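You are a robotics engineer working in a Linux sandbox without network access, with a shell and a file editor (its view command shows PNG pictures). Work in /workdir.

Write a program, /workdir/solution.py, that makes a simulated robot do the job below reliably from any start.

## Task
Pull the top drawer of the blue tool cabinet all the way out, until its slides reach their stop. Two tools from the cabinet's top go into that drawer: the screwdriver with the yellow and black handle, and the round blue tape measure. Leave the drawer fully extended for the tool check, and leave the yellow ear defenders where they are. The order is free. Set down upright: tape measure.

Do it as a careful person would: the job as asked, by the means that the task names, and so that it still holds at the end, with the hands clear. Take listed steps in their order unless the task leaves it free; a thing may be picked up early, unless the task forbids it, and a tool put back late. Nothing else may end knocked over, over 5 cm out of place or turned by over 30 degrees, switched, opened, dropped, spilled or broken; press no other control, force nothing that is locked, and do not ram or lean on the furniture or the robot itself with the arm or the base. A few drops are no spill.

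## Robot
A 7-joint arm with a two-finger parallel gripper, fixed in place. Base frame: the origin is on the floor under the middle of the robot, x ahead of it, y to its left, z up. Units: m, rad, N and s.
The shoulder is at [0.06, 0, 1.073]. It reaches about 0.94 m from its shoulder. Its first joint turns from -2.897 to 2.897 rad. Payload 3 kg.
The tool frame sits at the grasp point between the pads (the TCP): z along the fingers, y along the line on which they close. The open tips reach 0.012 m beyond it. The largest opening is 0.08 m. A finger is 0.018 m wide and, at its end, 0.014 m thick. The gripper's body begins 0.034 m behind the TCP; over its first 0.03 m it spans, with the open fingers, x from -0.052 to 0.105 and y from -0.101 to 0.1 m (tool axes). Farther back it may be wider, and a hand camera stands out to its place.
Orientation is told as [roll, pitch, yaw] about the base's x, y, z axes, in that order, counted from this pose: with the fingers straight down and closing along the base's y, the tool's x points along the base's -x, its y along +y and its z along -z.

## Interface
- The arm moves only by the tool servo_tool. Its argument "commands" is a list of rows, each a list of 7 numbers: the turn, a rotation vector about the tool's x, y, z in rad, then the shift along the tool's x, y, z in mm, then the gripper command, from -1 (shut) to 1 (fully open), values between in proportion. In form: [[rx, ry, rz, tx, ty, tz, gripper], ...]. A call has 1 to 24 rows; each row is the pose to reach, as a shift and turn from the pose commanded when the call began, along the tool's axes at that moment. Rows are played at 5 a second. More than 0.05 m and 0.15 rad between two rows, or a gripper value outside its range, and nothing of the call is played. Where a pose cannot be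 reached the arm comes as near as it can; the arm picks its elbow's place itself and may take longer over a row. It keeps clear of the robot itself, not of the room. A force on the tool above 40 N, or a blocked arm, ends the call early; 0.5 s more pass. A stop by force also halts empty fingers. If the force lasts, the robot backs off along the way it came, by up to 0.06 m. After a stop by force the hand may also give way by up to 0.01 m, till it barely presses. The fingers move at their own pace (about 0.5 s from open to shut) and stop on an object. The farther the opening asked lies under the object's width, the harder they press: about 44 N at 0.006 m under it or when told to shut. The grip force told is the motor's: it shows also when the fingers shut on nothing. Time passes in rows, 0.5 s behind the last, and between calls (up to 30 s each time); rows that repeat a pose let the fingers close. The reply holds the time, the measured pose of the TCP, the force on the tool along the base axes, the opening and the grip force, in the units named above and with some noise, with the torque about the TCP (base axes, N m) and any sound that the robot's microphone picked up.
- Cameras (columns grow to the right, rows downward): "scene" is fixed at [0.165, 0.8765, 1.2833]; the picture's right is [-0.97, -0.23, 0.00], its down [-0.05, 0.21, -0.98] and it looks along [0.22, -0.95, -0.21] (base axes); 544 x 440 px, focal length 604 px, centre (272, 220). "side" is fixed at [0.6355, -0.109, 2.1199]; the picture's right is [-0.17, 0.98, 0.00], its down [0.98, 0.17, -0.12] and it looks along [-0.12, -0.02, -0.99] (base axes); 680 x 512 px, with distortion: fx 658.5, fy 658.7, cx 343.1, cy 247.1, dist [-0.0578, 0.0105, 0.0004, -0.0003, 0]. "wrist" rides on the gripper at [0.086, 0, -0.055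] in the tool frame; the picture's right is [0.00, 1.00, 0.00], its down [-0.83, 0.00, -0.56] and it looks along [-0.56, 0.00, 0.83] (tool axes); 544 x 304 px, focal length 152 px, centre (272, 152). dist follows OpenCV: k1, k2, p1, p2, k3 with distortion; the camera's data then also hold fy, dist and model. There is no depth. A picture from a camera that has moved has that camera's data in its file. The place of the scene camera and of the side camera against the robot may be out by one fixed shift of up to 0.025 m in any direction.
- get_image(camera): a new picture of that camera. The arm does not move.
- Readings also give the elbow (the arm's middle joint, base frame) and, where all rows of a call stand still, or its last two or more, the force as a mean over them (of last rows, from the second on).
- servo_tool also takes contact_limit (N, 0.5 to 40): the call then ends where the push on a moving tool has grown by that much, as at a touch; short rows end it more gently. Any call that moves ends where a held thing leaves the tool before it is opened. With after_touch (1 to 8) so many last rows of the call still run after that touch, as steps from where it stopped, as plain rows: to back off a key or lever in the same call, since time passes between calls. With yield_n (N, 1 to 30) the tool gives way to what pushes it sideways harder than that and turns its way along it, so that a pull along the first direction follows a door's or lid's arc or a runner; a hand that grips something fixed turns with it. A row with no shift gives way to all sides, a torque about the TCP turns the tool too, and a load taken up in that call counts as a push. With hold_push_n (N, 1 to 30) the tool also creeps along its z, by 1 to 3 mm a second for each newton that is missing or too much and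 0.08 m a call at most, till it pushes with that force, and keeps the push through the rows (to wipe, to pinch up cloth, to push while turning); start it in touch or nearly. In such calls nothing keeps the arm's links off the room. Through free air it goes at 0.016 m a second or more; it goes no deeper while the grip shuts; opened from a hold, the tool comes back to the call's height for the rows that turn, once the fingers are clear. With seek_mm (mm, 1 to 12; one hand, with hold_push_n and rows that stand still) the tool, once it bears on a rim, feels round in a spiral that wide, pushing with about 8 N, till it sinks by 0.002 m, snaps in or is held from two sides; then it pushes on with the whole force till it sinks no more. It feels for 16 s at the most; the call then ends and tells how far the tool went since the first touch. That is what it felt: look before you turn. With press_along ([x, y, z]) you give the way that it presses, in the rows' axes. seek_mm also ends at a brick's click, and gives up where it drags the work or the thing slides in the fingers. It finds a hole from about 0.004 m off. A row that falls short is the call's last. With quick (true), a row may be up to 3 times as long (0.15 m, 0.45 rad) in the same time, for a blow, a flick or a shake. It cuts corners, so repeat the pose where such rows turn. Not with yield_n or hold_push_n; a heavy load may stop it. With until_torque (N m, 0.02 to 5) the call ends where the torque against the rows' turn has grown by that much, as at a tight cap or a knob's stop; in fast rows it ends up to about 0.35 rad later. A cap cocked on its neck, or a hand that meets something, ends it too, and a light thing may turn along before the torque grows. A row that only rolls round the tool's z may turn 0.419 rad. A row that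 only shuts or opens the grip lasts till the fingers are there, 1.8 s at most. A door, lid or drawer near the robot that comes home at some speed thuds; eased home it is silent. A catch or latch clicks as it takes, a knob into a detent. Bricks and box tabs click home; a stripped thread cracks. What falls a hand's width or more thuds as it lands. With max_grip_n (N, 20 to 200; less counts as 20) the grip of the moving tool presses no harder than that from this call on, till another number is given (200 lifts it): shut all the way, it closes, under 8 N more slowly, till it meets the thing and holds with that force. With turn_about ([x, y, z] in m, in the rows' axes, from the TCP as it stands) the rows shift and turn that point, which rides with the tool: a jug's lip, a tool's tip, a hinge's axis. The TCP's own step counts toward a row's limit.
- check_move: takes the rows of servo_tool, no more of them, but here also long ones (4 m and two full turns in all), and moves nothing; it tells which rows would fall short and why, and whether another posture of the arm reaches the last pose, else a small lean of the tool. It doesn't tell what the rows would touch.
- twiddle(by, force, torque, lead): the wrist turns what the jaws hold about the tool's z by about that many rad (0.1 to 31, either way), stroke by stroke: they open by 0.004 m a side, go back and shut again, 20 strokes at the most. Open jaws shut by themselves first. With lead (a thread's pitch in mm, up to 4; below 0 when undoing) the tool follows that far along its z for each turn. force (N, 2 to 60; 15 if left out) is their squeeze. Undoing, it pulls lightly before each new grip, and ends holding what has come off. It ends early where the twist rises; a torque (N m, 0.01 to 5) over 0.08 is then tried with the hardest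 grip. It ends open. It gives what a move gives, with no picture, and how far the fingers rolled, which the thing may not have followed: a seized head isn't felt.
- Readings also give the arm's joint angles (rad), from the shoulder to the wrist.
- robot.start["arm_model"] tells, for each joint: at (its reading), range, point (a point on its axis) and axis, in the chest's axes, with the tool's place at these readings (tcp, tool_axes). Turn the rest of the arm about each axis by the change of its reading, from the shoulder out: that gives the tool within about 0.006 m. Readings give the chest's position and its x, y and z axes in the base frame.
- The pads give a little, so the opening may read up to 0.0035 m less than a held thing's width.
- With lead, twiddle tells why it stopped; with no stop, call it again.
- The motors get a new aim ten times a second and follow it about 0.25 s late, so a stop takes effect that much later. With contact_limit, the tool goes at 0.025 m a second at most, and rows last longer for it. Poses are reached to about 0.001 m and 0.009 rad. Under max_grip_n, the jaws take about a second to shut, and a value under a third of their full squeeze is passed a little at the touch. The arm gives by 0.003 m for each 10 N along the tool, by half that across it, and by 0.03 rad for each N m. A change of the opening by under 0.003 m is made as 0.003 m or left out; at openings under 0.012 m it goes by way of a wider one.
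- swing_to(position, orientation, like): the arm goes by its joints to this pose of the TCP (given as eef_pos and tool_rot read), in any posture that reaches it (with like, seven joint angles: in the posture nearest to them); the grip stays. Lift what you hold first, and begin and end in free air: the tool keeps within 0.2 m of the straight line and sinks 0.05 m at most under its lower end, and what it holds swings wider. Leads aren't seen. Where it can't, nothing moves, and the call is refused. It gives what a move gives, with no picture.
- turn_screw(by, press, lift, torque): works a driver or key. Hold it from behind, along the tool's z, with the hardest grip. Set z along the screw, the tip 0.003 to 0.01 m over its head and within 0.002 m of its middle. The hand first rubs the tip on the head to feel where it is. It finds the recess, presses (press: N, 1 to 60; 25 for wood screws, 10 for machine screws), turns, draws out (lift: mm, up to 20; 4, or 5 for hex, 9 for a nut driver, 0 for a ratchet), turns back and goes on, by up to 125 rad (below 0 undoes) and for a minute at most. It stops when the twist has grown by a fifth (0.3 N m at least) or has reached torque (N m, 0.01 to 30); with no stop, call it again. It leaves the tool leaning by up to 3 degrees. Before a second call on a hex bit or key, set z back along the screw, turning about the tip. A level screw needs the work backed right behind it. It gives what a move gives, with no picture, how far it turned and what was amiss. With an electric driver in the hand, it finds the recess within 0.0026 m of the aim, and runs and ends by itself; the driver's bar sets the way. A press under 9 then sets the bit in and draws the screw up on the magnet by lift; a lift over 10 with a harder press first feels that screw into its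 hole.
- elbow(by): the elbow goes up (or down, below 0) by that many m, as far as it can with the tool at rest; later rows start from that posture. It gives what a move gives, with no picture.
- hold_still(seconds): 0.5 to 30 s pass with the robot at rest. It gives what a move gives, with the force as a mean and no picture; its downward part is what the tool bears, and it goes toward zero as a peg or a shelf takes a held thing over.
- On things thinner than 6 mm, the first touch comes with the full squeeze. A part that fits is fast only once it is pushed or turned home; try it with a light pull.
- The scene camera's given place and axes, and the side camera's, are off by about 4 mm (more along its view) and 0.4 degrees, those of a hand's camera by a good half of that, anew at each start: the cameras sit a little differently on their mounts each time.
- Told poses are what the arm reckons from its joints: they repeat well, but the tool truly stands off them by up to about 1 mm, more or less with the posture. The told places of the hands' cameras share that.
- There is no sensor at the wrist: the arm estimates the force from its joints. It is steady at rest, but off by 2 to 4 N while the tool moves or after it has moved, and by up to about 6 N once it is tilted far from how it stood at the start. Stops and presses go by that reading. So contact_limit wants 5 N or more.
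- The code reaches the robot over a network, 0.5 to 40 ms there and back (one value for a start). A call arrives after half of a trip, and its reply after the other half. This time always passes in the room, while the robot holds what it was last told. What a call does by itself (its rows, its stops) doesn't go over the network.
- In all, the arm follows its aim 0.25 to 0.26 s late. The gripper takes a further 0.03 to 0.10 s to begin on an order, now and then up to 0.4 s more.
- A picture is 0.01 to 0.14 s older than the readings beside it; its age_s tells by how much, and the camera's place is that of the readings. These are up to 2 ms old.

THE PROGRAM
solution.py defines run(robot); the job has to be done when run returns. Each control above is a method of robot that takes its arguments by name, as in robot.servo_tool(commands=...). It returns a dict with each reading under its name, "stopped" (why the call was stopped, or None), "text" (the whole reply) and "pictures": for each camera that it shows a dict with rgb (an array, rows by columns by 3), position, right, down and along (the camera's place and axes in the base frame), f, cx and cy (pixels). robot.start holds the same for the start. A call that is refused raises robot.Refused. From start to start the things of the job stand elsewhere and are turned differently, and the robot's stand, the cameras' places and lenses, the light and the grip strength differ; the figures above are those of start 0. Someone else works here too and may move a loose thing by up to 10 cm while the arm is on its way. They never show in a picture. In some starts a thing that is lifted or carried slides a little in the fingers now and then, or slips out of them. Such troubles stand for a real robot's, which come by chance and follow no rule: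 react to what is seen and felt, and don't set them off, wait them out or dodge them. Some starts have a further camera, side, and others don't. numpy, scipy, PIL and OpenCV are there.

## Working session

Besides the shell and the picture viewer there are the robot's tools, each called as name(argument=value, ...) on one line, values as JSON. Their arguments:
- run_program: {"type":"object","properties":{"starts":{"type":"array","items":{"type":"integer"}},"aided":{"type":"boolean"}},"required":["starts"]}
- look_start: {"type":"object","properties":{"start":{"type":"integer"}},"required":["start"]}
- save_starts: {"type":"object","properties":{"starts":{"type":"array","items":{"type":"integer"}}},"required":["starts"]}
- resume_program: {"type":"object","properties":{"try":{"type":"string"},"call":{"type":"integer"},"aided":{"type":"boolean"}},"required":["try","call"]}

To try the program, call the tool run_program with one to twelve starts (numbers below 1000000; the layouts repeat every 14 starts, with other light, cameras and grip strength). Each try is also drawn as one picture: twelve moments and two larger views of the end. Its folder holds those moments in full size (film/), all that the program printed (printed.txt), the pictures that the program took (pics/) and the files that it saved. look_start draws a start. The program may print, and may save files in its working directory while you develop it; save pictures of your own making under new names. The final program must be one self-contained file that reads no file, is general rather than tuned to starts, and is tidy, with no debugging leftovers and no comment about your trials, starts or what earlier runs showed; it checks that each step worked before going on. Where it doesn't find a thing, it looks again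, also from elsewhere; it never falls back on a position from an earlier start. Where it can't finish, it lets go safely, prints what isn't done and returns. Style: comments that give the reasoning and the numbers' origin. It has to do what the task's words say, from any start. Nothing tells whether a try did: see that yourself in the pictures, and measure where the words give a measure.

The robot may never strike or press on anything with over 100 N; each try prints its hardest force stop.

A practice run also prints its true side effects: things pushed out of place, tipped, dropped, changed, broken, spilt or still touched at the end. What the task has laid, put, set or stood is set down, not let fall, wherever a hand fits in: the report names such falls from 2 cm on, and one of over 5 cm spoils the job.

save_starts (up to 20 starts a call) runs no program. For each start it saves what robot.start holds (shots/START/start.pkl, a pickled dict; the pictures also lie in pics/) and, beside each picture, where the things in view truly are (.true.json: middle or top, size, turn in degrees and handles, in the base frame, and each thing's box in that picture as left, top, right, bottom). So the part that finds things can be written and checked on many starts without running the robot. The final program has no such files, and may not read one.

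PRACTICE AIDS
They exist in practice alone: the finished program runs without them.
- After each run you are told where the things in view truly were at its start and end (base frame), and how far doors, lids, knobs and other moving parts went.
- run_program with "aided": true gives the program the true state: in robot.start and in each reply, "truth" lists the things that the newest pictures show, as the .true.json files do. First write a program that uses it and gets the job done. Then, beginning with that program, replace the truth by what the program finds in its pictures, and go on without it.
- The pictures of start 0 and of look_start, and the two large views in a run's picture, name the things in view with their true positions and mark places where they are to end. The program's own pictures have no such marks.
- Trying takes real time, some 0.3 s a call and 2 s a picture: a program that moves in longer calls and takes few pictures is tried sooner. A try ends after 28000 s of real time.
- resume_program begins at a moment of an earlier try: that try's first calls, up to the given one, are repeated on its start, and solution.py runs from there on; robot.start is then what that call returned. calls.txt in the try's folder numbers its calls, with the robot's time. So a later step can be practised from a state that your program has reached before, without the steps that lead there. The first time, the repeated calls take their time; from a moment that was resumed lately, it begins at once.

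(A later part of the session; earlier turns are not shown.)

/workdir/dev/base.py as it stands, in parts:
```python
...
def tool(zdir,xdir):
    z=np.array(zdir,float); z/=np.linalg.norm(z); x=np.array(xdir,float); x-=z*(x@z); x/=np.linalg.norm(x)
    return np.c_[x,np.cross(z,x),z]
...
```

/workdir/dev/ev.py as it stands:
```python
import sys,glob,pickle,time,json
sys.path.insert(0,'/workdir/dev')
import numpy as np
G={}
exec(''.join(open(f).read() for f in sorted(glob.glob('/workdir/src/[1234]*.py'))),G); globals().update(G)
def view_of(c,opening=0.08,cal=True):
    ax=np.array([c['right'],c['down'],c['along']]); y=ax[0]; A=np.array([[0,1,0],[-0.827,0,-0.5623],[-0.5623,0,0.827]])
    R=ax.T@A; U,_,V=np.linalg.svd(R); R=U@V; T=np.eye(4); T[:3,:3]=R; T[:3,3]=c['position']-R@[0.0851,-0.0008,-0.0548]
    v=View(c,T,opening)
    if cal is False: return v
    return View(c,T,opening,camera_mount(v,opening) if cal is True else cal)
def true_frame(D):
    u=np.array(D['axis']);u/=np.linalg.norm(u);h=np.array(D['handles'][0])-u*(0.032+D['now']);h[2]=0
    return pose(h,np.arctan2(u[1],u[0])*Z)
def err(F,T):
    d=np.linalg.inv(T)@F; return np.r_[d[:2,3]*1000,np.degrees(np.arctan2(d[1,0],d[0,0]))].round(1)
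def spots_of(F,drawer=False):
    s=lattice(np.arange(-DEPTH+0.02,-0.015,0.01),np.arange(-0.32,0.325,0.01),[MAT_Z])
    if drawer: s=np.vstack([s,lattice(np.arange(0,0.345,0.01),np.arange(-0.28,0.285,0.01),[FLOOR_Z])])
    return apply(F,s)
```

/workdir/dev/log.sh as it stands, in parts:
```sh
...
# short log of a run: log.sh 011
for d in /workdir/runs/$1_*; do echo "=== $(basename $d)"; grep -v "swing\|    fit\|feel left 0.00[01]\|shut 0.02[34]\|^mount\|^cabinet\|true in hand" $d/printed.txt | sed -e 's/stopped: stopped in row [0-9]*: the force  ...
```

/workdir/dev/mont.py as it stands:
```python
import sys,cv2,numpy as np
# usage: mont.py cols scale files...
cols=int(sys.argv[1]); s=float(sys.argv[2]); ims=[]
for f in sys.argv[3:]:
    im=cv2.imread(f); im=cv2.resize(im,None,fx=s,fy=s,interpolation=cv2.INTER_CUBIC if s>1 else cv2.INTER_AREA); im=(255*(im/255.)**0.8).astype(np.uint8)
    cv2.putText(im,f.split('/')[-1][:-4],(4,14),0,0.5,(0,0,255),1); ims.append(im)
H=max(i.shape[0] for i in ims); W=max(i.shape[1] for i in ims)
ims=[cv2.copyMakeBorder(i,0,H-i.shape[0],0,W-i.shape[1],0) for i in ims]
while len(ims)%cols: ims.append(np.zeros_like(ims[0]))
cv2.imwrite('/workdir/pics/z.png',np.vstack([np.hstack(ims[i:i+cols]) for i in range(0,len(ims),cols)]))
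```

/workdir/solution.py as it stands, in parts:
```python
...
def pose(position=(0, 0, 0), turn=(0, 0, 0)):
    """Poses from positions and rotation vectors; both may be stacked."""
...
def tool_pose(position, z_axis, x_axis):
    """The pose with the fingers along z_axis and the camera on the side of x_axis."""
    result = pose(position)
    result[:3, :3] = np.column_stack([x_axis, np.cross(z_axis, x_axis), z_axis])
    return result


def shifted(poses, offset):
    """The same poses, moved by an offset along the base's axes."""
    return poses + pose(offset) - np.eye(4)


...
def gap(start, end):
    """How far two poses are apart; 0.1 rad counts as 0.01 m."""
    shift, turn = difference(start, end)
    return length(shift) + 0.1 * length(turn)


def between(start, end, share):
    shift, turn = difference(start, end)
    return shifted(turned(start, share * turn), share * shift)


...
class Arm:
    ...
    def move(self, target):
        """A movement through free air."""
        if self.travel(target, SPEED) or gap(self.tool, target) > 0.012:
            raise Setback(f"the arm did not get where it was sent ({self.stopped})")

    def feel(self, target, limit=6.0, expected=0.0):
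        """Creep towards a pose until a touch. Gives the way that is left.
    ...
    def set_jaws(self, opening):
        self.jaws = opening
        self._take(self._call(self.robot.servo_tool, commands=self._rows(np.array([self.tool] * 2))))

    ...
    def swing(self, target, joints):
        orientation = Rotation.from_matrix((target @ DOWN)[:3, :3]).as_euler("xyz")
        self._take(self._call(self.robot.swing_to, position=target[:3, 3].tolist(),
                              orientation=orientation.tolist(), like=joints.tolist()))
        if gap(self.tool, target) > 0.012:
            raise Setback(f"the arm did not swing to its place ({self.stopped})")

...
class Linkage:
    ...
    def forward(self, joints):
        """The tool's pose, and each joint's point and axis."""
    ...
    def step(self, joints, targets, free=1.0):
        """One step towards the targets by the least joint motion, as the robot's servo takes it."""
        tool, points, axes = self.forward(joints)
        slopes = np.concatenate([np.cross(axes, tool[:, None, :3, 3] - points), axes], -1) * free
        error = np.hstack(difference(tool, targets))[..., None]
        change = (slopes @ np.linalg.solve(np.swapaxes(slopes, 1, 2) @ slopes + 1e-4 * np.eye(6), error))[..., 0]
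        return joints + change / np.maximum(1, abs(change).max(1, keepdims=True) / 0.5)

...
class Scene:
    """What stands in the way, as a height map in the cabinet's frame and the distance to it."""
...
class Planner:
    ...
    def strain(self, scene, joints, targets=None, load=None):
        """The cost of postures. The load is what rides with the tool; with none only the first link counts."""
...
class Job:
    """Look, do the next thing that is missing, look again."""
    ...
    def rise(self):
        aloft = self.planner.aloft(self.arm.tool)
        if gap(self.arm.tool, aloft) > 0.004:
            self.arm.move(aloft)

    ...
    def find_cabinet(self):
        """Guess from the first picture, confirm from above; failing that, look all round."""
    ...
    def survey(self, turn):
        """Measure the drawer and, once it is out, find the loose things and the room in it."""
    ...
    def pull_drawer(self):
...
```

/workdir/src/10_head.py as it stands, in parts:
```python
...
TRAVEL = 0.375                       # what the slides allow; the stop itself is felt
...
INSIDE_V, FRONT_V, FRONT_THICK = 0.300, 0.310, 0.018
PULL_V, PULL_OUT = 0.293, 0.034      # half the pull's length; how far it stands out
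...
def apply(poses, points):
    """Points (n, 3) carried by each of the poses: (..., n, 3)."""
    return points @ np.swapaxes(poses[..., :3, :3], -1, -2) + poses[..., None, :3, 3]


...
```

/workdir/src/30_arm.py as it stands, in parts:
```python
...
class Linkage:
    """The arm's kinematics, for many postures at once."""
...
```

```bash
cd /workdir && head -24 runs/012_start103/printed.txt | cut -c1-300; echo ======; head -60 runs/012_start111/printed.txt | cut -c1-300 | sed -e 's/stopped: stopped in row [0-9]*: the force on the tool changed by as much[^|]*/touch /'
```

```text
mount [-3.  -3.4 -1.6]
  #1 swing [ 0.311  0.145  0.248  1.414 -0.035  1.59   0.553] off 0.03
  #4 swing [ 0.122  0.131  0.175  1.433 -0.021  1.58  -0.49 ] off 0.05
    search ['ear  0.58', 'scre 0.76', 'tape 0.46']
cabinet [0.54  0.301] -179.85
  #7 swing [ 0.08  -0.696  0.639  2.386  0.4    1.361  0.511] off 0.00
  #10 refused the robot refused a call (it found no way there; nothing moved)
  #11 swing [ 0.194 -0.56   0.353  2.388  0.195  1.292 -1.127] off 0.03
#13 survey ext 0.0005 [0.54  0.301] {'ear defenders': ([0.926, 0.399, 1.001], 20), 'screwdriver': ([0.722, 0.027, 0.975], 27), 'tape measure': ([0.605, 0.226, 0.993], -72)} contents 13112 cpu 7
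  #14 swing [ 0.093 -0.468  0.766  2.424 -1.772  0.771 -2.426] off 0.01
  #18 feel left 0.0003 {} [ 0.141  0.553  0.78   2.417 -2.382  1.621 -2.047]
  #19 shut 0.0239
  #21 stopped: stopped in row 7: the force on the tool changed by as much as was asked; the commanded pose now lies on the ro | at [0.1343, 0.3595, 0.9154] F [1.5, -3.5, -2.5] open 0.0239
  #21 feel left 0.0197 {'limit': 12, 'expected': 0.021} [ 0.836  0.688  1.086  2.534 -1.485  2.203 -1.723]
  #25 stopped: stopped in row 1: the arm was blocked; the commanded pose is now the measured one | at [0.0932, 0.3585, 0.9149] F [1.0, -2.2, -1.4] open 0.0799
Setback: the arm did not get where it was sent (stopped in row 1: the arm was blocked; the commanded pose is now the measured one); looking again.
  #26 stopped: stopped in row 1: the arm was blocked; the commanded pose is now the measured one | at [0.0938, 0.3586, 0.9145] F [0.5, -2.1, -1.3] open 0.0799
Setback: the arm did not get where it was sent (stopped in row 1: the arm was blocked; the commanded pose is now the measured one); looking again.
Setback: the arm did not get where it was sent (None); looking again.
Setback: the arm did not get where it was sent (None); looking again.
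Setback: the arm did not get where it was sent (None); looking again.
Setback: the arm did not get where it was sent (None); looking again.
Setback: the arm did not get where it was sent (None); looking again.
Setback: the arm did not get where it was sent (None); looking again.
======
mount [ 0.8 -0.6  0.4]
  #1 swing [ 0.513  0.59   0.045  0.74  -0.026  1.813  0.543] off 0.05
  #4 swing [ 0.438  0.548  0.033  0.81  -0.014  1.787 -0.326] off 0.03
    search ['ear  0.68', 'scre 0.81', 'tape 0.44']
cabinet [0.494 0.347] -179.89
  #7 swing [ 0.215 -0.717  0.618  2.405  0.4    1.37   0.229] off 0.02
  #10 swing [ 0.033 -0.674  0.6    2.386  0.374  1.354 -1.129] off 0.05
#12 survey ext 0.0005 [0.494 0.347] {'ear defenders': ([0.884, 0.449, 1.001], 22), 'screwdriver': ([0.813, 0.161, 0.975], 173), 'tape measure': ([0.592, 0.344, 0.993], 42)} contents 13112 cpu 7
  #13 swing [ 0.175 -0.433  0.855  2.388 -1.637  0.913 -2.501] off 0.01
  #17 feel left 0.0005 {} [ 0.274  0.607  0.812  2.367 -2.26   1.721 -2.089]
  #18 shut 0.0239
  #20 stopped: stopped in row 4: the force on the tool passed its limit at 40 N (the readings are from after the stop); the c | at [0.1128, 0.4054, 0.9162] F [-5.6, -1.0, 5.2] open 0.0239
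  #21 touch | at [0.1127, 0.4054, 0.9162] F [-4.7, -1.3, 5.4] open 0.0239
  #21 feel left 0.0432 {'limit': 12, 'expected': 0.021} [ 0.946  0.757  1.028  2.356 -1.489  2.246 -1.785]
Setback: the drawer's stop was not felt; looking again.
  #25 swing [ 0.206 -0.719  0.625  2.403  0.4    1.374  0.232] off 0.01
  #28 swing [ 0.033 -0.677  0.604  2.388  0.374  1.354 -1.127] off 0.05
#30 survey ext 0.3435 [0.494 0.347] {'ear defenders': ([0.884, 0.449, 1.001], 22), 'screwdriver': ([0.813, 0.161, 0.975], 173), 'tape measure': ([0.592, 0.344, 0.993], 42)} contents 13112 cpu 9
  #31 refused the robot refused a call (it found no way there; nothing moved)
  #32 refused the robot refused a call (it found no way there; nothing moved)
  #33 swing [ 0.255  0.723  2.033  2.393 -1.895  2.321  0.499] off 0.05
  #37 feel left 0.0006 {} [ 0.747  0.878  1.145  2.457 -2.005  2.257  1.126]
  #38 shut 0.0239
  #40 touch | at [0.1194, 0.4663, 0.9165] F [-6.2, -0.3, 5.2] open 0.0239
  #41 touch | at [0.118, 0.4665, 0.9166] F [-4.2, -0.8, 4.8] open 0.0239
  #42 touch | at [0.1181, 0.4665, 0.9166] F [-5.6, -1.0, 4.4] open 0.0239
  #42 feel left 0.0491 {'limit': 12, 'expected': 0.021} [ 0.764  0.859  1.136  2.45  -1.981  2.243  1.127]
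Setback: the drawer's stop was not felt; looking again.
  #46 swing [ 1.141 -0.569 -0.124  2.423 -0.065  1.283  0.668] off 0.05
  #49 swing [ 1.199 -0.576 -0.342  2.4   -0.188  1.297 -0.609] off 0.04
#51 survey ext 0.3435 [0.494 0.347] {'ear defenders': ([0.884, 0.449, 1.001], 22), 'screwdriver': ([0.813, 0.161, 0.975], 173), 'tape measure': ([0.592, 0.344, 0.993], 42)} contents 13112 cpu 10
  #52 refused the robot refused a call (it found no way there; nothing moved)
  #53 swing [ 0.258  0.723  2.032  2.393 -1.897  2.325  0.504] off 0.05
  #57 feel left 0.0003 {} [ 0.745  0.873  1.147  2.456 -1.998  2.25   1.115]
  #58 shut 0.0239
  #60 touch | at [0.1134, 0.4662, 0.9166] F [-6.1, -0.3, 6.3] open 0.0239
  #61 touch | at [0.1103, 0.4661, 0.9166] F [-4.9, -2.0, 5.2] open 0.0239
  #62 touch | at [0.1103, 0.4661, 0.9166] F [-4.8, -2.2, 5.6] open 0.0239
  #62 feel left 0.0413 {'limit': 12, 'expected': 0.021} [ 0.791  0.866  1.134  2.436 -1.96   2.255  1.134]
Setback: the drawer's stop was not felt; looking again.
  #66 swing [ 1.143 -0.569 -0.124  2.424 -0.07   1.281  0.661] off 0.05
  #69 swing [ 0.963 -0.546 -0.148  2.403 -0.08   1.279 -0.712] off 0.02
#71 survey ext 0.3435 [0.494 0.347] {'ear defenders': ([0.884, 0.449, 1.001], 22), 'screwdriver': ([0.813, 0.161, 0.975], 173), 'tape measure': ([0.592, 0.344, 0.993], 42)} contents 13112 cpu 12
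  #72 refused the robot refused a call (it found no way there; nothing moved)
  #73 swing [ 0.258  0.724  2.03   2.393 -1.897  2.325  0.499] off 0.05
  #77 feel left 0.0006 {} [ 0.754  0.874  1.14   2.45  -1.997  2.258  1.129]
  #78 shut 0.0239
  #80 touch | at [0.1144, 0.4667, 0.9167] F [-7.9, -0.5, 5.4] open 0.0239
  #81 touch | at [0.1126, 0.4664, 0.9164] F [-6.6, -1.8, 5.2] open 0.0239
  #82 touch | at [0.1126, 0.4664, 0.9164] F [-6.0, -1.8, 5.0] open 0.0239
  #82 feel left 0.0437 {'limit': 12, 'expected': 0.021} [ 0.787  0.86   1.131  2.44  -1.963  2.25   1.133]
Setback: the drawer's stop was not felt; looking again.
  #86 swing [ 1.143 -0.567 -0.124  2.421 -0.07   1.285  0.665] off 0.05
  #89 swing [ 1.199 -0.572 -0.346  2.396 -0.187  1.299 -0.614] off 0.04
#91 survey ext 0.3435 [0.494 0.347] {'ear defenders': ([0.884, 0.449, 1.001], 22), 'screwdriver': ([0.813, 0.161, 0.975], 173), 'tape measure': ([0.592, 0.344, 0.993], 42)} contents 13112 cpu 14
  #92 refused the robot refused a call (it found no way there; nothing moved)
  #93 swing [ 0.253  0.723  2.033  2.396 -1.897  2.321  0.501] off 0.05
  #97 feel left 0.0009 {} [ 0.745  0.869  1.147  2.456 -1.991  2.246  1.117]
  #98 shut 0.0239
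  #100 touch | at [0.1156, 0.4659, 0.9167] F [-2.1, -2.2, 7.3] open 0.0239
```

```bash
cd /workdir && cat runs/012_start110/printed.txt | cut -c1-280 | sed -e 's/stopped: stopped in row [0-9]*: the force on the tool changed by as much[^|]*/touch /' | head -100
```

```text
mount [-1.2 -0.8  2. ]
  #1 swing [-0.609  0.182 -0.531  1.389  0.091  1.6    0.443] off 0.02
  #4 swing [-0.82   0.192 -0.574  1.382  0.101  1.597 -0.604] off 0.06
  #7 swing [-1.098  0.648 -0.349  0.997  0.209  1.529  0.576] off 0.01
  #10 swing [-1.531  0.677 -0.002  0.915  0.003  1.553 -0.749] off 0.01
    search ['ear  0.57', 'scre 0.78', 'tape 0.26', 'tape 0.46']
cabinet [ 0.351 -0.493] 89.94
  #13 swing [-1.466 -0.661  0.595  2.382  0.36   1.346  0.511] off 0.06
  #16 swing [-1.785 -0.757  0.663  2.403  0.44   1.398 -0.962] off 0.05
#18 survey ext 0.0000 [ 0.351 -0.493] {'ear defenders': ([0.452, -0.874, 1.001], -69), 'screwdriver': ([0.156, -0.719, 0.975], 65), 'tape measure': ([0.196, -0.839, 0.993], 4)} contents 13112 cpu 11
  #19 swing [ 0.55  -0.349 -0.984  2.318 -2.026  1.372  0.534] off 0.05
  #23 feel left 0.0006 {} [ 0.239  0.738 -0.874  2.176 -1.862  0.911  1.372]
  #24 shut 0.024
  #26 touch | at [0.4702, -0.0868, 0.9161] F [-3.1, -0.1, -0.8] open 0.024
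  #26 feel left 0.0197 {'limit': 12, 'expected': 0.021} [ 0.831  0.443 -0.524  2.429 -1.169  1.489  1.194]
  #31 stopped: the arm was blocked; the commanded pose is now the measured one | at [0.4223, -0.1189, 1.1648] F [0.1, -0.1, 1.1] open 0.08
  #33 stopped: the arm was blocked; the commanded pose is now the measured one | at [0.3913, -0.1299, 1.2002] F [0.2, -1.4, 0.0] open 0.08
  #34 stopped: the arm was blocked; the commanded pose is now the measured one | at [0.3799, -0.1446, 1.1837] F [-0.6, -0.6, 0.0] open 0.08
  #35 swing [-0.773 -0.585 -0.014  2.438 -0.005  1.288  0.393] off 0.02
  #38 swing [-0.742 -0.578 -0.164  2.426 -0.087  1.29  -0.466] off 0.01
  #41 swing [-0.874  0.166 -0.218  1.389  0.037  1.593  0.482] off 0.01
  #44 swing [-1.063  0.171 -0.29   1.382  0.054  1.588 -0.564] off 0.06
    search ['ear  0.47', 'scre -0.15', 'scre 0.79', 'tape -0.42 ONEND', 'tape 0.32']
#46 survey ext 0.3715 [ 0.351 -0.493] {'ear defenders': ([0.453, -0.874, 1.001], -71), 'screwdriver': ([0.156, -0.719, 0.975], 65), 'tape measure': ([0.195, -0.841, 0.993], 3)} contents 2348 cpu 20
  #47 swing [-1.127  0.613 -0.396  1.194  0.216  0.988  0.026] off 0.01
    fit tape measure 0.54
  #52 approach tape measure [ 0.196 -0.838  0.993] corr [0.762 3.448 0.   ] -2.7 dir [ 0.    -0.383 -0.924] at [ 0.     9.592 11.087] lift 0.04 w 0.071 cost 13.5 tilt 23/23 from [-0.3456, 0.1552, 0.9935, -1.5697] goal [0.1799, -0.2549, 0.8855, 0.0011]
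  #54 feel left 0.0002 {} [-1.178  0.878 -0.365  1.08   0.267  0.838  0.068]
  #55 shut 0.0707
  #56 stopped: stopped in row 3: the held thing left the tool; the commanded pose is now the measured one | at [0.1943, -0.8202, 1.0453] F [1.0, -1.9, -1.2] open 0.0
Setback: the arm did not get where it was sent (stopped in row 3: the held thing left the tool; the commanded pose is now the measured one); looking again.
  #61 swing [-0.88  -0.541  0.126  2.402  0.07   1.272  0.778] off 0.05
  #64 swing [-0.744 -0.579 -0.161  2.426 -0.091  1.288 -0.463] off 0.01
  #67 swing [-0.874  0.166 -0.218  1.389  0.037  1.592  0.482] off 0.01
  #70 swing [-1.065  0.182 -0.29   1.37   0.054  1.602 -0.567] off 0.06
  #73 swing [-1.326  0.731 -0.028  0.822  0.019  1.593  0.614] off 0.03
  #76 swing [-1.468  0.756 -0.002  0.78   0.003  1.609 -0.686] off 0.01
    search ['ear  0.47', 'scre -0.07', 'scre 0.77', 'tape -0.38', 'tape 0.25 LYING', 'tape 0.44 LYING']
#78 survey ext 0.3715 [ 0.351 -0.493] {'ear defenders': ([0.452, -0.873, 1.001], -71), 'screwdriver': ([0.156, -0.719, 0.975], 65), 'tape measure': ([0.196, -0.801, 0.976], -24)} contents 1642 cpu 37
  #79 swing [-1.496  0.756  0.03   0.831  0.211  1.433 -1.07 ] off 0.02
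    fit tape measure 0.58
  #84 approach tape measure [ 0.199 -0.801  0.976] corr [2.194 0.327 0.   ] -0.4 dir [ 0.259 -0.966 -0.   ] at [-2.071  7.727 -0.   ] lift 0.04 w 0.068 cost 28.4 tilt 15/15 from [-0.3085, 0.1522, 0.9765, -2.0016] goal [-0.115, 0.02, 0.9765, 2.619]
  #86 feel left 0.0008 {} [-1.461  0.944  0.024  0.881  0.218  1.189 -1.082]
  #87 shut 0.0672
  #90 touch | at [0.3324, -0.6073, 0.9846] F [1.6, -0.4, -2.6] open 0.0672
  #90 feel left 0.0254 {'expected': 0.028} [-0.73   0.398 -0.417  1.848 -0.086  0.777  1.045]
  #95 swing [-0.522 -0.541 -0.175  2.398 -0.089  1.278  0.929] off 0.01
  #98 swing [-0.478 -0.616 -0.374  2.419 -0.22   1.314 -0.335] off 0.01
  #101 swing [-0.621  0.183 -0.511  1.388  0.089  1.595  0.447] off 0.00
  #104 swing [-0.838  0.199 -0.555  1.372  0.108  1.604 -0.593] off 0.04
    search ['ear  0.48', 'scre -0.10', 'scre 0.77', 'tape -0.37', 'tape 0.31 LYING']
#106 survey ext 0.3715 [ 0.351 -0.493] {'ear defenders': ([0.452, -0.874, 1.001], -71), 'screwdriver': ([0.156, -0.719, 0.975], 65), 'tape measure': ([0.332, -0.609, 0.976], -118)} contents 1616 cpu 50
  #107 swing [-0.731 -0.054 -0.562  2.138  0.909  0.668  1.703] off 0.14
    fit tape measure 0.62
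  #112 approach tape measure [ 0.332 -0.605  0.976] corr [-0.081  4.152 -0.   ] -3.1 dir [ 0.    -0.707 -0.707] at [0.    8.485 8.485] lift 0.04 w 0.071 cost 19.7 tilt 45/45 from [-0.1128, 0.0191, 0.9765, 2.5934] goal [-0.085, 0.035, 0.9935, -1.57]
  #114 feel left 0.0007 {} [-0.719  0.312 -0.487  2.063  1.449  0.546  1.34 ]
  #115 shut 0.0709
  #119 touch | at [0.3156, -0.5696, 1.0042] F [0.1, -0.7, -1.2] open 0.0709
  #119 feel left 0.0272 {'expected': 0.028} [-0.108  0.339 -1.145  2.264 -0.946  0.01   1.4  ]
  #124 swing [ 0.401 -0.899 -0.834  2.354 -0.627  1.504  1.419] off 0.07
  #127 swing [ 0.237 -0.983 -0.841  2.372 -0.663  1.559  0.089] off 0.03
  #130 swing [-0.609  0.187 -0.527  1.384  0.094  1.597  0.442] off 0.01
  #133 swing [-0.824  0.192 -0.567  1.384  0.106  1.592 -0.597] off 0.05
    search ['ear  0.45', 'scre -0.10', 'scre 0.81', 'tape -0.37', 'tape 0.49']
#135 survey ext 0.3705 [ 0.351 -0.493] {'ear defenders': ([0.453, -0.874, 1.001], -70), 'screwdriver': ([0.156, -0.719, 0.975], 65), 'tape measure': ([0.314, -0.581, 0.993], 0)} contents 1634 cpu 63
  #136 swing [-1.232  0.548 -0.298  1.157  0.154  1.457  0.506] off 0.01
    fit screwdriver 0.69
  #141 approach screwdriver [ 0.155 -0.716  0.975] corr [-0.811  2.751  0.   ] -1.3 dir [ 0.  0. -1.] at [ 6. -0.  2.] lift 0.11 w 0.032 cost 6.5 tilt 0/0 from [-0.2238, 0.1959, 0.9755, -0.4621] goal [0.135, -0.1047, 0.8675, -0.2609]
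  #143 feel left 0.0009 {} [-1.21   0.637 -0.297  1.417  0.194  1.115  0.492]
  #144 shut 0.033
  #149 touch | at [0.4577, -0.3518, 0.8692] F [0.3, 0.2, 0.6] open 0.0328
  #149 feel left 0.0247 {'expected': 0.028} [-0.717  0.278 -0.007  2.293  0.     0.572  1.114]
  #154 swing [-0.71  -0.532 -0.016  2.398 -0.009  1.274  0.85 ] off 0.02
  #157 swing [-0.501 -0.614 -0.358  2.424 -0.211  1.306 -0.347] off 0.01
  #160 swing [-0.642  0.182 -0.485  1.384  0.082  1.597  0.452] off 0.03
  #163 swing [-0.857  0.197 -0.532  1.372  0.105  1.604 -0.59 ] off 0.01
    search ['ear  0.51', 'scre 0.80', 'scre 0.19', 'tape -0.43 LYING', 'tape 0.45']
#165 survey ext 0.3705 [ 0.351 -0.492] {'ear defenders': ([0.452, -0.873, 1.001], -70), 'screwdriver': ([0.456, -0.358, 0.867], 76), 'tape measure': ([0.313, -0.581, 0.993], 0)} contents 1645 cpu 73
  #166 swing [-0.955  0.194 -0.283  1.679  0.187  1.237 -1.283] off 0.06
    fit tape measure 0.66
  #171 approach tape measure [ 0.315 -0.58   0.993] corr [1.25 1.23 0.  ] 0.9 dir [ 0.131 -0.    -0.991] at [-1.305  0.     9.914] lift 0.04 w 0.032 cost 4.1 tilt 8/8 from [-0.0871, 0.0365, 0.9935, -1.562] goal [0.1051, -0.21, 0.8855, -2.6171]
  #173 feel left 0.0007 {} [-1.004  0.297 -0.199  1.871  0.223  0.939 -1.328]
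  #174 shut 0.032
  #178 touch | at [0.5606, -0.387, 0.8957] F [0.3, -0.3, -2.3] open 0.032
  #178 feel left 0.0253 {'expected': 0.028} [-0.529  0.433 -0.126  1.993  0.003  0.602  0.396]
  #183 swing [-0.723 -0.531 -0.005  2.398 -0.002  1.274  0.843] off 0.01
  #186 swing [-0.501 -0.616 -0.358  2.424 -0.208  1.304 -0.353] off 0.01
  #189 swing [-0.642  0.183 -0.485  1.384  0.082  1.597  0.452] off 0.03
  #192 swing [-0.855  0.194 -0.532  1.377  0.099  1.6   -0.588] off 0.01
    search ['ear  0.51', 'scre 0.80', 'scre 0.16', 'tape 0.50', 'tape -0.10 LYING']
#194 survey ext 0.3705 [ 0.351 -0.492] {'ear defenders': ([0.452, -0.874, 1.001], -70), 'screwdriver': ([0.456, -0.358, 0.867], 76), 'tape measure': ([0.562, -0.391, 0.885], -59)} contents 1651 cpu 87
Done: the drawer is out at its stop, with the screwdriver and the upright tape measure in it.
```

View /workdir/runs/012_start111/film.png

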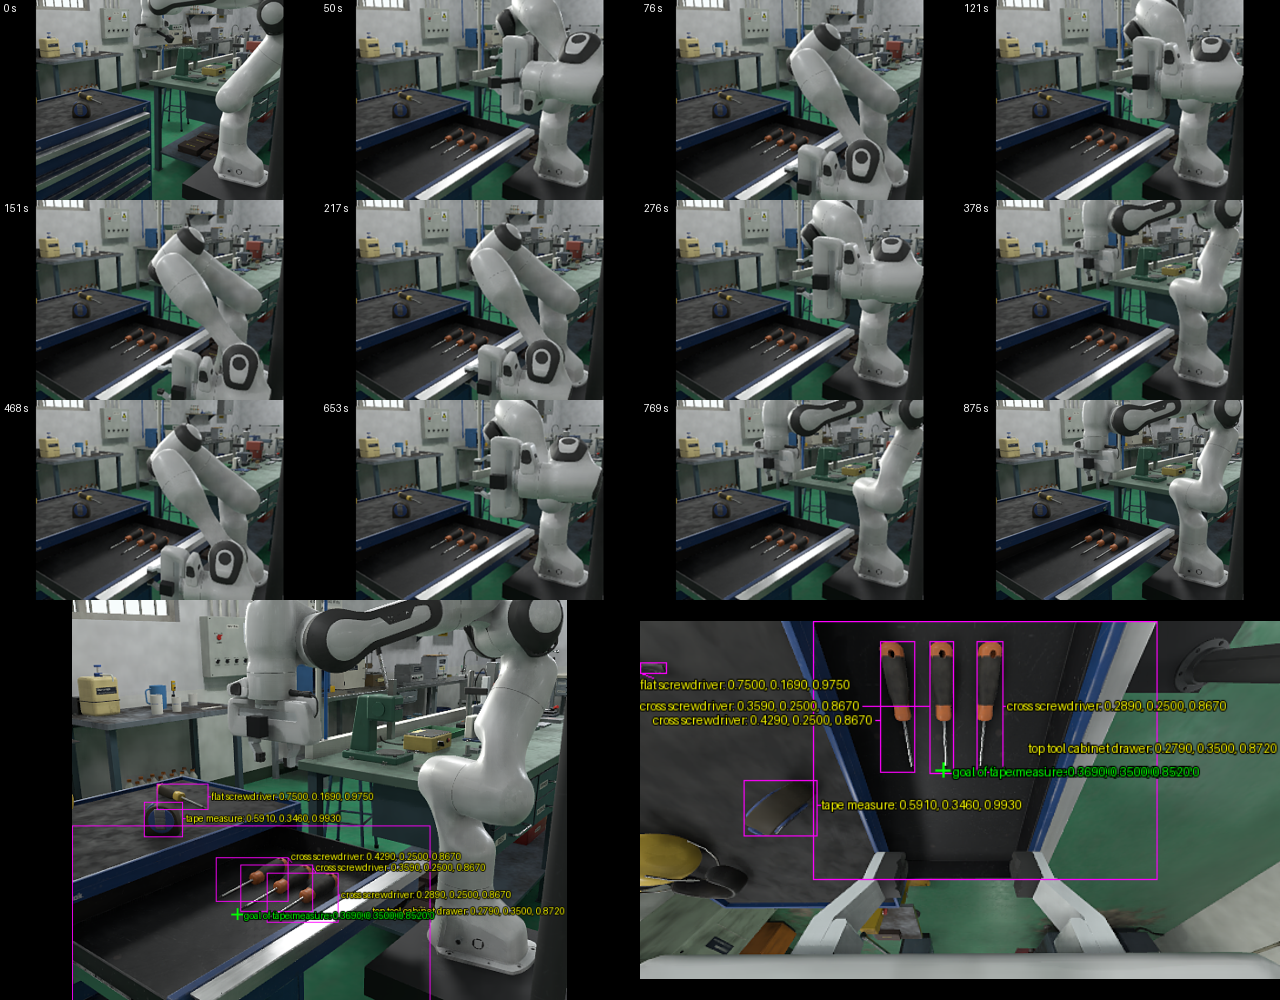

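View /workdir/runs/012_start103/film.png

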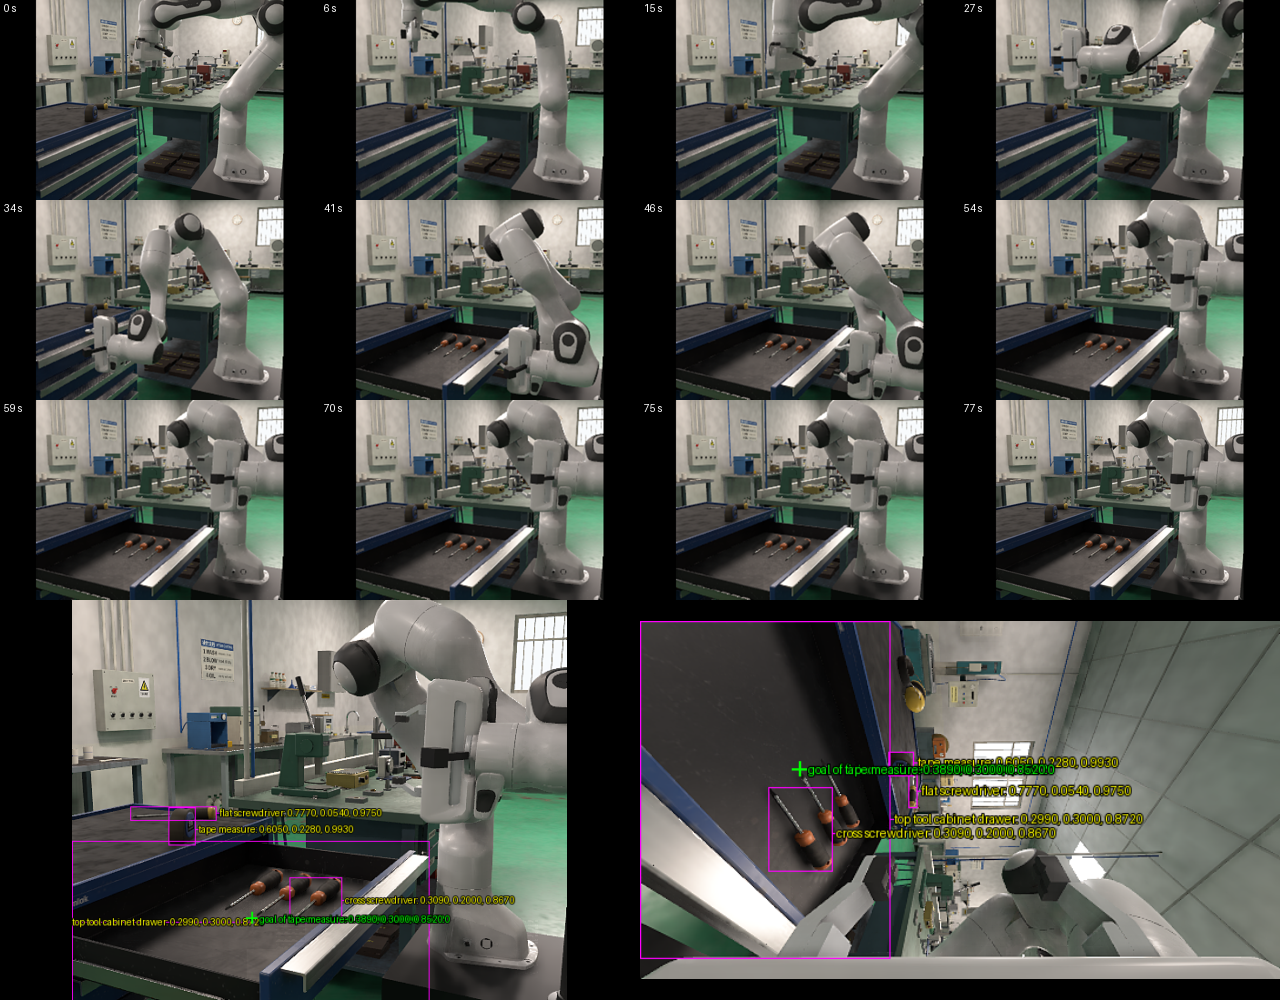

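```bash
cd /workdir && ls shots | head -50 | tr '\n' ' '; cat runs/005_start13/printed.txt | cut -c1-250 | head -40; cd dev; python - <<'E'
from ev import *
for s in range(14):
    S=pickle.load(open(f'/workdir/shots/{s}/start.pkl','rb')); K=Linkage(S)
    f=glob.glob(f'/workdir/shots/{s}/pics/*scene*.true.json')
    T=None
    for g in glob.glob(f'/workdir/shots/{s}/pics/*.true.json'):
        d=json.load(open(g)); d=d['things'] if isinstance(d,dict) else d
        for t in d:
            if t['name']=='top tool cabinet drawer': T=true_frame(t)
    if T is None: print(s,'none'); continue
    sh=apply(np.linalg.inv(T),K.shoulder[None])[0]
    du=max(sh[0]-(TRAVEL+PULL_OUT),0); dv=max(abs(sh[1])-PULL_V,0); d1=np.hypot(du,dv)
    d2=np.hypot(max(sh[0]-TRAVEL,0),max(abs(sh[1])-FRONT_V,0))
    print(s,K.shoulder.round(3),T[:2,3].round(3),'shoulder in cab',sh.round(3),'to pull %.3f to front %.3f'%(d1,d2))
E
```

```text
0 1 10 11 12 13 14 15 16 17 18 19 2 20 21 22 23 24 25 26 27 28 29 3 30 31 32 33 34 35 36 37 38 39 4 5 6 7 8 9 open [0.591, 0.3463, 1.0033] [-0.82, -1.73, 0.4] 0.0801 0.1 [([0.75, 0.169, 0.975], 174.0, 0), ([0.591, 0.346, 0.993], 39.0, 1)]
shut [0.5909, 0.3463, 1.0033] [-0.95, -1.89, 0.8] 0.0321 30.8 [([0.75, 0.169, 0.975], 174.0, 0), ([0.591, 0.347, 0.993], 39.0, 0)]
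lift [0.5908, 0.3461, 1.043] [-0.29, -1.64, -4.02] 0.0321 31.3 [([0.75, 0.169, 0.975], 174.0, 0), ([0.591, 0.347, 1.033], 39.0, 0)]
move [0.591 0.346 0.993] got [0.5911, 0.3462, 1.0036] F [-0.9, -3.2, -2.7] q [0.656, 0.321, -0.087, 1.817, 0.035, 1.005, -0.129] stop stopped in row 16: the force on the tool changed by as much as was asked; the commanded pose now lies on the row's l
down [0.5911, 0.3462, 1.0037] [-0.88, -3.15, -2.89] 0.0321 31.1 [([0.75, 0.169, 0.975], 174.0, 0), ([0.591, 0.347, 0.994], 39.0, 0)]
off [0.5911, 0.3461, 1.1232] [-2.51, -1.35, -1.34] 0.0801 0.0 [([0.75, 0.169, 0.975], 174.0, 0), ([0.592, 0.347, 0.993], 39.0, 1)]
move [0.81  0.163 1.15 ] got [0.789, 0.1769, 1.1467] F [-1.4, -0.1, -0.6] q [0.297, 0.904, -0.188, 0.492, 0.148, 1.751, 0.15] stop None
move [0.81  0.163 1.15 ] got [0.8078, 0.1627, 1.1088] F [-0.7, -1.4, -2.0] q [0.173, 1.019, 0.173, 0.384, -0.145, 1.74, -1.372] stop None
open [0.8098, 0.1633, 0.9778] [-1.21, -1.55, -0.06] 0.0801 0.0 [([0.75, 0.169, 0.975], 174.0, 0), ([0.592, 0.347, 0.993], 39.0, 1)]
shut [0.8098, 0.1632, 0.9778] [-1.61, -1.64, -0.05] 0.033 30.9 [([0.75, 0.169, 0.975], 174.0, 0), ([0.592, 0.347, 0.993], 39.0, 1)]
lift [0.81, 0.1633, 1.0175] [-0.8, -1.62, -3.45] 0.033 31.2 [([0.75, 0.169, 1.015], 174.0, 0), ([0.592, 0.347, 0.993], 39.0, 1)]
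move [0.81  0.163 0.967] got [0.8104, 0.1634, 0.9778] F [-1.7, -2.0, 1.1] q [0.225, 0.831, -0.017, 1.056, 0.009, 1.253, 0.312] stop stopped in row 16: the force on the tool changed by as much as was asked; the commanded pose now lies on the row's lin
down [0.8104, 0.1634, 0.9778] [-1.48, -2.12, 1.06] 0.033 31.0 [([0.75, 0.169, 0.975], 174.0, 0), ([0.592, 0.347, 0.993], 39.0, 1)]
off [0.8102, 0.163, 1.0975] [-0.4, -2.31, 0.09] 0.0798 0.1 [([0.75, 0.169, 0.975], 174.0, 0), ([0.592, 0.347, 0.993], 39.0, 1)]
0 [ 0.06  -0.     1.073] [ 0.63  -0.135] shoulder in cab [0.498 0.308 1.073] to pull 0.090 to front 0.123
1 [ 0.06  -0.     1.073] [0.54 0.4 ] shoulder in cab [0.48  0.4   1.073] to pull 0.129 to front 0.138
2 [ 0.06  -0.     1.073] [ 0.63  -0.134] shoulder in cab [0.497 0.308 1.073] to pull 0.089 to front 0.122
3 [0.06  0.    1.073] [0.63 0.36] shoulder in cab [0.148 0.658 1.073] to pull 0.365 to front 0.348
4 [0.06  0.    1.073] [0.49 0.4 ] shoulder in cab [0.43  0.4   1.073] to pull 0.109 to front 0.105
5 [0.06  0.    1.073] [0.54 0.3 ] shoulder in cab [0.48  0.3   1.073] to pull 0.071 to front 0.105
6 [0.06  0.    1.073] [0.39 0.5 ] shoulder in cab [0.33  0.5   1.073] to pull 0.207 to front 0.190
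7 [ 0.06  -0.     1.073] [0.54 0.35] shoulder in cab [0.48  0.35  1.073] to pull 0.091 to front 0.112
8 [ 0.06  -0.     1.073] [0.54 0.35] shoulder in cab [0.48  0.35  1.073] to pull 0.091 to front 0.112
9 [ 0.06  -0.     1.073] [0.54 0.4 ] shoulder in cab [0.48  0.4   1.073] to pull 0.129 to front 0.138
10 [ 0.06  -0.     1.073] [0.54 0.35] shoulder in cab [0.48  0.35  1.073] to pull 0.091 to front 0.112
11 [0.06  0.    1.073] [0.63  0.219] shoulder in cab [0.248 0.558 1.073] to pull 0.265 to front 0.248
12 [ 0.06  -0.     1.073] [ 0.35 -0.49] shoulder in cab [0.49  0.29  1.073] to pull 0.081 to front 0.115
13 [ 0.06  -0.     1.073] [0.49 0.35] shoulder in cab [0.43  0.35  1.073] to pull 0.061 to front 0.068
```

```bash
cd /workdir && ls runs/012_start111/film runs/012_start111/pics | head -50; cat runs/012_start111/pics/000_scene.json
```

```text
runs/012_start111/film:
00_0s.png
01_50s.png
02_76s.png
03_121s.png
04_151s.png
05_217s.png
06_276s.png
07_378s.png
08_468s.png
09_653s.png
10_769s.png
11_875s.png

runs/012_start111/pics:
000_scene.json
000_scene.png
000_side.json
000_side.png
000_wrist.json
000_wrist.png
003_wrist.json
003_wrist.png
007_wrist.json
007_wrist.png
011_wrist.json
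011_wrist.png
014_wrist.json
014_wrist.png
034_wrist.json
034_wrist.png
037_wrist.json
037_wrist.png
060_wrist.json
060_wrist.png
063_wrist.json
063_wrist.png
084_wrist.json
084_wrist.png
088_wrist.json
088_wrist.png
109_wrist.json
109_wrist.png
112_wrist.json
112_wrist.png
132_wrist.json
132_wrist.png
135_wrist.json
135_wrist.png
155_wrist.json
{"position": [-0.3534, 1.0073, 1.3656], "right": [-0.7881, -0.6156, 0.0], "down": [-0.1694, 0.2169, -0.9614], "along": [0.5918, -0.7576, -0.2752], "f": 604.4, "cx": 272.0, "cy": 220.0, "age_s": 0.038}
```

```bash
cd /workdir && python - <<'E'
import cv2,numpy as np
a=cv2.imread('runs/012_start111/film/11_875s.png'); print(a.shape)
b=cv2.imread('runs/012_start111/film/07_378s.png')
c=cv2.imread('runs/012_start111/pics/000_side.png')
h,w=a.shape[:2]
A=cv2.resize(a[h//2:,w//2:],None,fx=3,fy=3,interpolation=cv2.INTER_CUBIC)
C=cv2.resize(c,(int(c.shape[1]*A.shape[0]/c.shape[0]),A.shape[0]))
cv2.imwrite('pics/z.png',np.hstack([A,C]))
E
```

```text
(400, 640, 3)
```

View /workdir/pics/z.png

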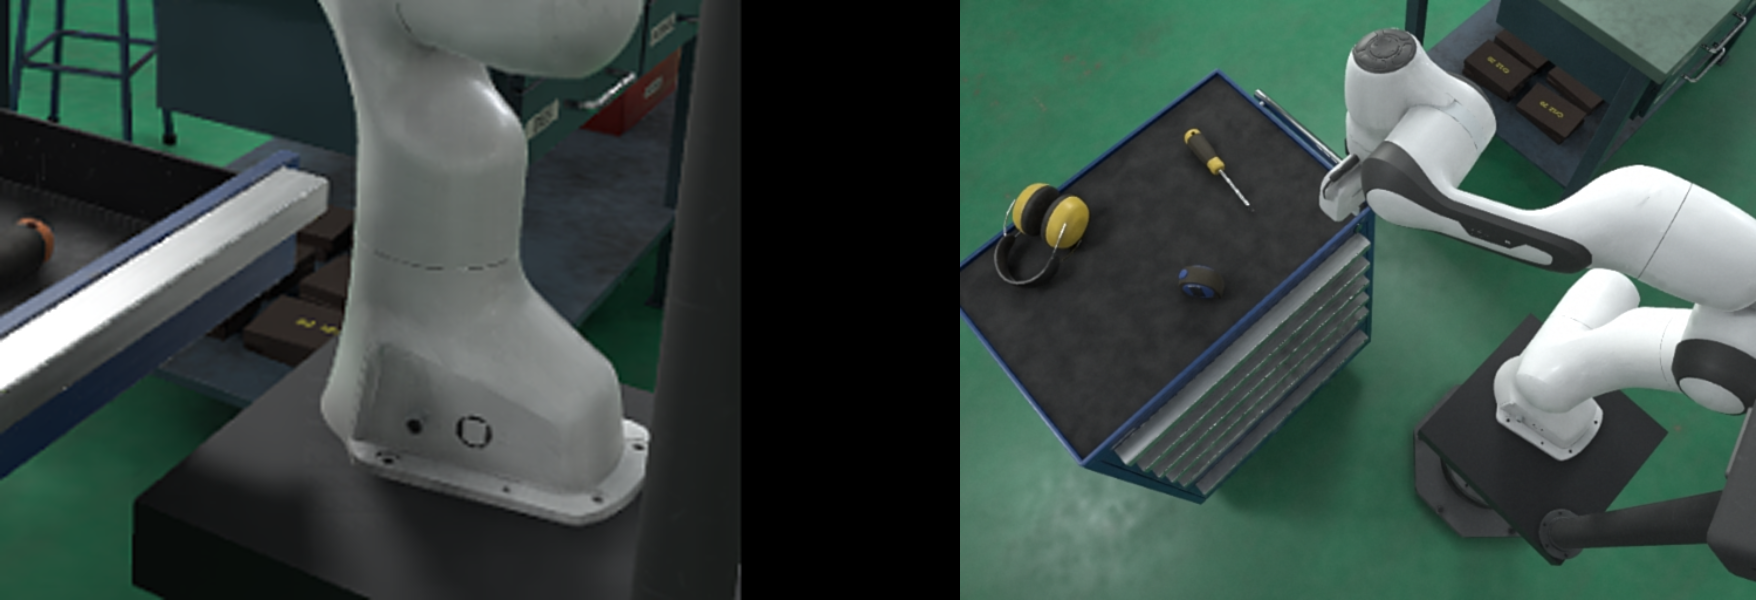

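```bash
cd /workdir && cat > dev/92_block.py <<'E'

def run(robot):
    job = Job(robot); arm = job.arm
    job.find_cabinet(); job.survey(0.0)
    try: job.pull_drawer()
    except Setback as e: print('SB', e)
    job.rise()
    out = job.frame[:3, 0]
    for q1 in (1.35, 0.9, 0.5, 0.1, -0.3, 2.0):
        best = None
        for v in (0.0, -0.1):
            for sgn in (1, -1):
                T = job.frame @ tool_pose((job.extension + 0.008, v, 0.922), -Z, sgn * Y)
                H = shifted(T, 0.22 * Z)
                for q3 in (-1.5, -0.7, 0.7, 1.5):
                  for q2 in (-0.5, 0.5):
                    q = np.array([[q1, q2, q3, 2.2, 0, 1.2, 0]])
                    for _ in range(40):
                        q = job.linkage.step(q, T[None], free=np.arange(7)[:, None] > 0); q = np.clip(q, job.linkage.low + 0.05, job.linkage.high - 0.05)
                    if gap(job.linkage.forward(q)[0][0], T) > 0.002: continue
                    c = job.planner.strain(Scene(pose(10 * X), 0), q)[0]
                    if best is None or c < best[0]: best = (c, q, T)
        if best is None: print('no posture', q1); continue
        c, q, T = best; H = shifted(T, 0.12 * Z)
        for s in np.linspace(0, 1, 12):
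            q = job.linkage.step(q, between(T, H, s)[None])
        print('TRY q1', q1, 'cost', c, best[1], q)
        try:
            arm.set_jaws(0.08)
            arm.swing(H, q[0]); arm.move(shifted(T, 0.04 * Z)); print('left', arm.feel(T)); arm.set_jaws(0); x0 = arm.tool
            arm.feel(shifted(arm.tool, 0.05 * out), limit=12, expected=0.05)
            d = (arm.tool[:3, 3] - x0[:3, 3]) @ out; job.extension += d
            print('RESULT q', arm.joints, 'moved %.4f' % d, 'ext', job.extension, arm.tool[:3, 3], arm.opening)
            arm.set_jaws(0.08); arm.move(shifted(arm.tool, 0.12 * Z))
            r = robot.get_image(camera='side'); print([t.get('now') for t in (r['truth']['things'] if isinstance(r['truth'], dict) else r['truth']) if 'now' in t])
        except Setback as e: print('SB', e)
        if job.extension > 0.368: break
E
cat src/*.py dev/90_debug.py dev/92_block.py > solution.py
```

```text
(no output)
```

run_program(starts=[111], aided=true)

```text
start 111: the program ran to its end; ended at 156 s after 79 calls; force stops 0; side effects: none; picture: runs/013_start111/film.png
truly, at the start (base frame, m): top tool cabinet drawer middle [0.621, 0.35, 0.872], slid to 0.0 (shut 0.0, open 0.375); flat screwdriver middle [0.75, 0.169, 0.975], turned 174.0 degrees; tape measure middle [0.591, 0.346, 0.993], turned 39.0 degrees
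truly, at the end (base frame, m): top tool cabinet drawer middle [0.279, 0.35, 0.872], slid to 0.342 (shut 0.0, open 0.375); flat screwdriver middle [0.75, 0.169, 0.975], turned 174.0 degrees; top tool cabinet drawer inside top [0.369, 0.35, 0.852], turned -90.0 degrees; tape measure middle [0.591, 0.346, 0.993], turned 39.0 degrees; cross screwdriver middle [0.289, 0.25, 0.867], turned 90.0 degrees; cross screwdriver middle [0.359, 0.25, 0.867], turned 90.0 degrees; cross screwdriver middle [0.429, 0.25, 0.867], turned 90.0 degrees
truly, parts that move: top tool cabinet drawer slides from 0 (shut) to 375 (open) mm: 0 at the start, 0 to 342.1 on the way, 342 at the end; second tool cabinet drawer slides from 0 (shut) to 375 (open) mm: 0 at the start, 0 to 0 on the way, 0 at the end; third tool cabinet drawer slides from 0 (shut) to 375 (open) mm: 0 at the start, 0 to 0 on the way, 0 at the end; fourth tool cabinet drawer slides from 0 (shut) to 375 (open) mm: 0 at the start, 0 to 0 on the way, 0 at the end
1 {'limit': 12, 'expected': 0.05} [ 0.517 -0.044  0.878  2.543  0.054  0.627 -0.22 ]
RESULT q [ 0.517 -0.044  0.878  2.543  0.054  0.627 -0.22 ] moved -0.0001 ext 0.3484993252778504 [0.141 0.447 0.922] 0.0538
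[0.342]
TRY q1 0.1 cost 0.04329858088256939 [[ 0.1   -0.113  1.314  2.541  0.184  0.637 -0.308]] [[ 0.363 -0.452  0.977  2.406  0.432  1.044 -0.51 ]]
  #51 swing [ 0.342 -0.464  0.997  2.403  0.447  1.049 -0.52 ] off 0.02
  #53 feel left 0.0007 {} [ 0.068 -0.141  1.349  2.541  0.239  0.641 -0.356]
left 0.0007427476956757767
  #54 shut 0.054
  #55 stopped: stopped in row 3: the force on the tool changed by as much as was asked; the commanded pose now lies on the ro | at [0.1417, 0.4464, 0.9231] F [1.5, 0.9, 2.2] open 0.0538
  #55 feel left 0.0502 {'limit': 12, 'expected': 0.05} [ 0.061 -0.14   1.349  2.541  0.229  0.639 -0.346]
RESULT q [ 0.061 -0.14   1.349  2.541  0.229  0.639 -0.346] moved -0.0002 ext 0.34829912846418626 [0.142 0.446 0.923] 0.0538
[0.342]
TRY q1 -0.3 cost 0.03430552234341788 [[-0.3    0.245  1.664  2.529 -0.397  0.674  0.111]] [[-0.634  0.505  2.101  2.4   -0.496  1.07   0.208]]
  #59 swing [-0.611  0.524  2.082  2.396 -0.515  1.08   0.222] off 0.02
  #61 feel left 0.0004 {} [-0.297  0.279  1.656  2.531 -0.447  0.681  0.145]
left 0.00043232527830707775
  #62 shut 0.0538
  #63 stopped: stopped in row 3: the force on the tool changed by as much as was asked; the commanded pose now lies on the ro | at [0.142, 0.4465, 0.9222] F [0.4, 0.9, 2.0] open 0.0538
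  #63 feel left 0.0503 {'limit': 12, 'expected': 0.05} [-0.293  0.276  1.648  2.525 -0.447  0.684  0.143]
RESULT q [-0.293  0.276  1.648  2.525 -0.447  0.684  0.143] moved -0.0003 ext 0.3479991290475195 [0.142 0.447 0.922] 0.0538
[0.3418]
TRY q1 2.0 cost 0.045532546179203943 [[ 2.    -0.037 -0.607  2.544 -0.035  0.628 -0.151]] [[ 1.969 -0.292 -0.552  2.42  -0.183  0.979 -0.034]]
  #67 swing [ 1.89  -0.279 -0.476  2.423 -0.152  0.97  -0.058] off 0.08
  #69 feel left 0.0006 {} [ 1.873 -0.033 -0.478  2.541 -0.033  0.635 -0.15 ]
left 0.0005789295617933933
  #70 shut 0.0538
  #71 stopped: stopped in row 3: the force on the tool changed by as much as was asked; the commanded pose now lies on the ro | at [0.1414, 0.4466, 0.9224] F [0.9, 0.2, 0.8] open 0.0538
  #71 feel left 0.0501 {'limit': 12, 'expected': 0.05} [ 1.864 -0.033 -0.475  2.541 -0.038  0.63  -0.15 ]
RESULT q [ 1.864 -0.033 -0.475  2.541 -0.038  0.63  -0.15 ] moved -0.0001 ext 0.3478991292419639 [0.141 0.447 0.922] 0.0538
[0.342]
```

```bash
cd /workdir && ls runs/013_start111/pics | grep png | tr '\n' ' '; f=$(ls runs/013_start111/pics/*side.png | tail -4); python dev/mont.py 2 1.2 $f
```

```text
000_scene.png 000_side.png 000_wrist.png 003_wrist.png 007_wrist.png 011_wrist.png 014_wrist.png 043_side.png 055_side.png 066_side.png 077_side.png 088_side.png 100_side.png 
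```

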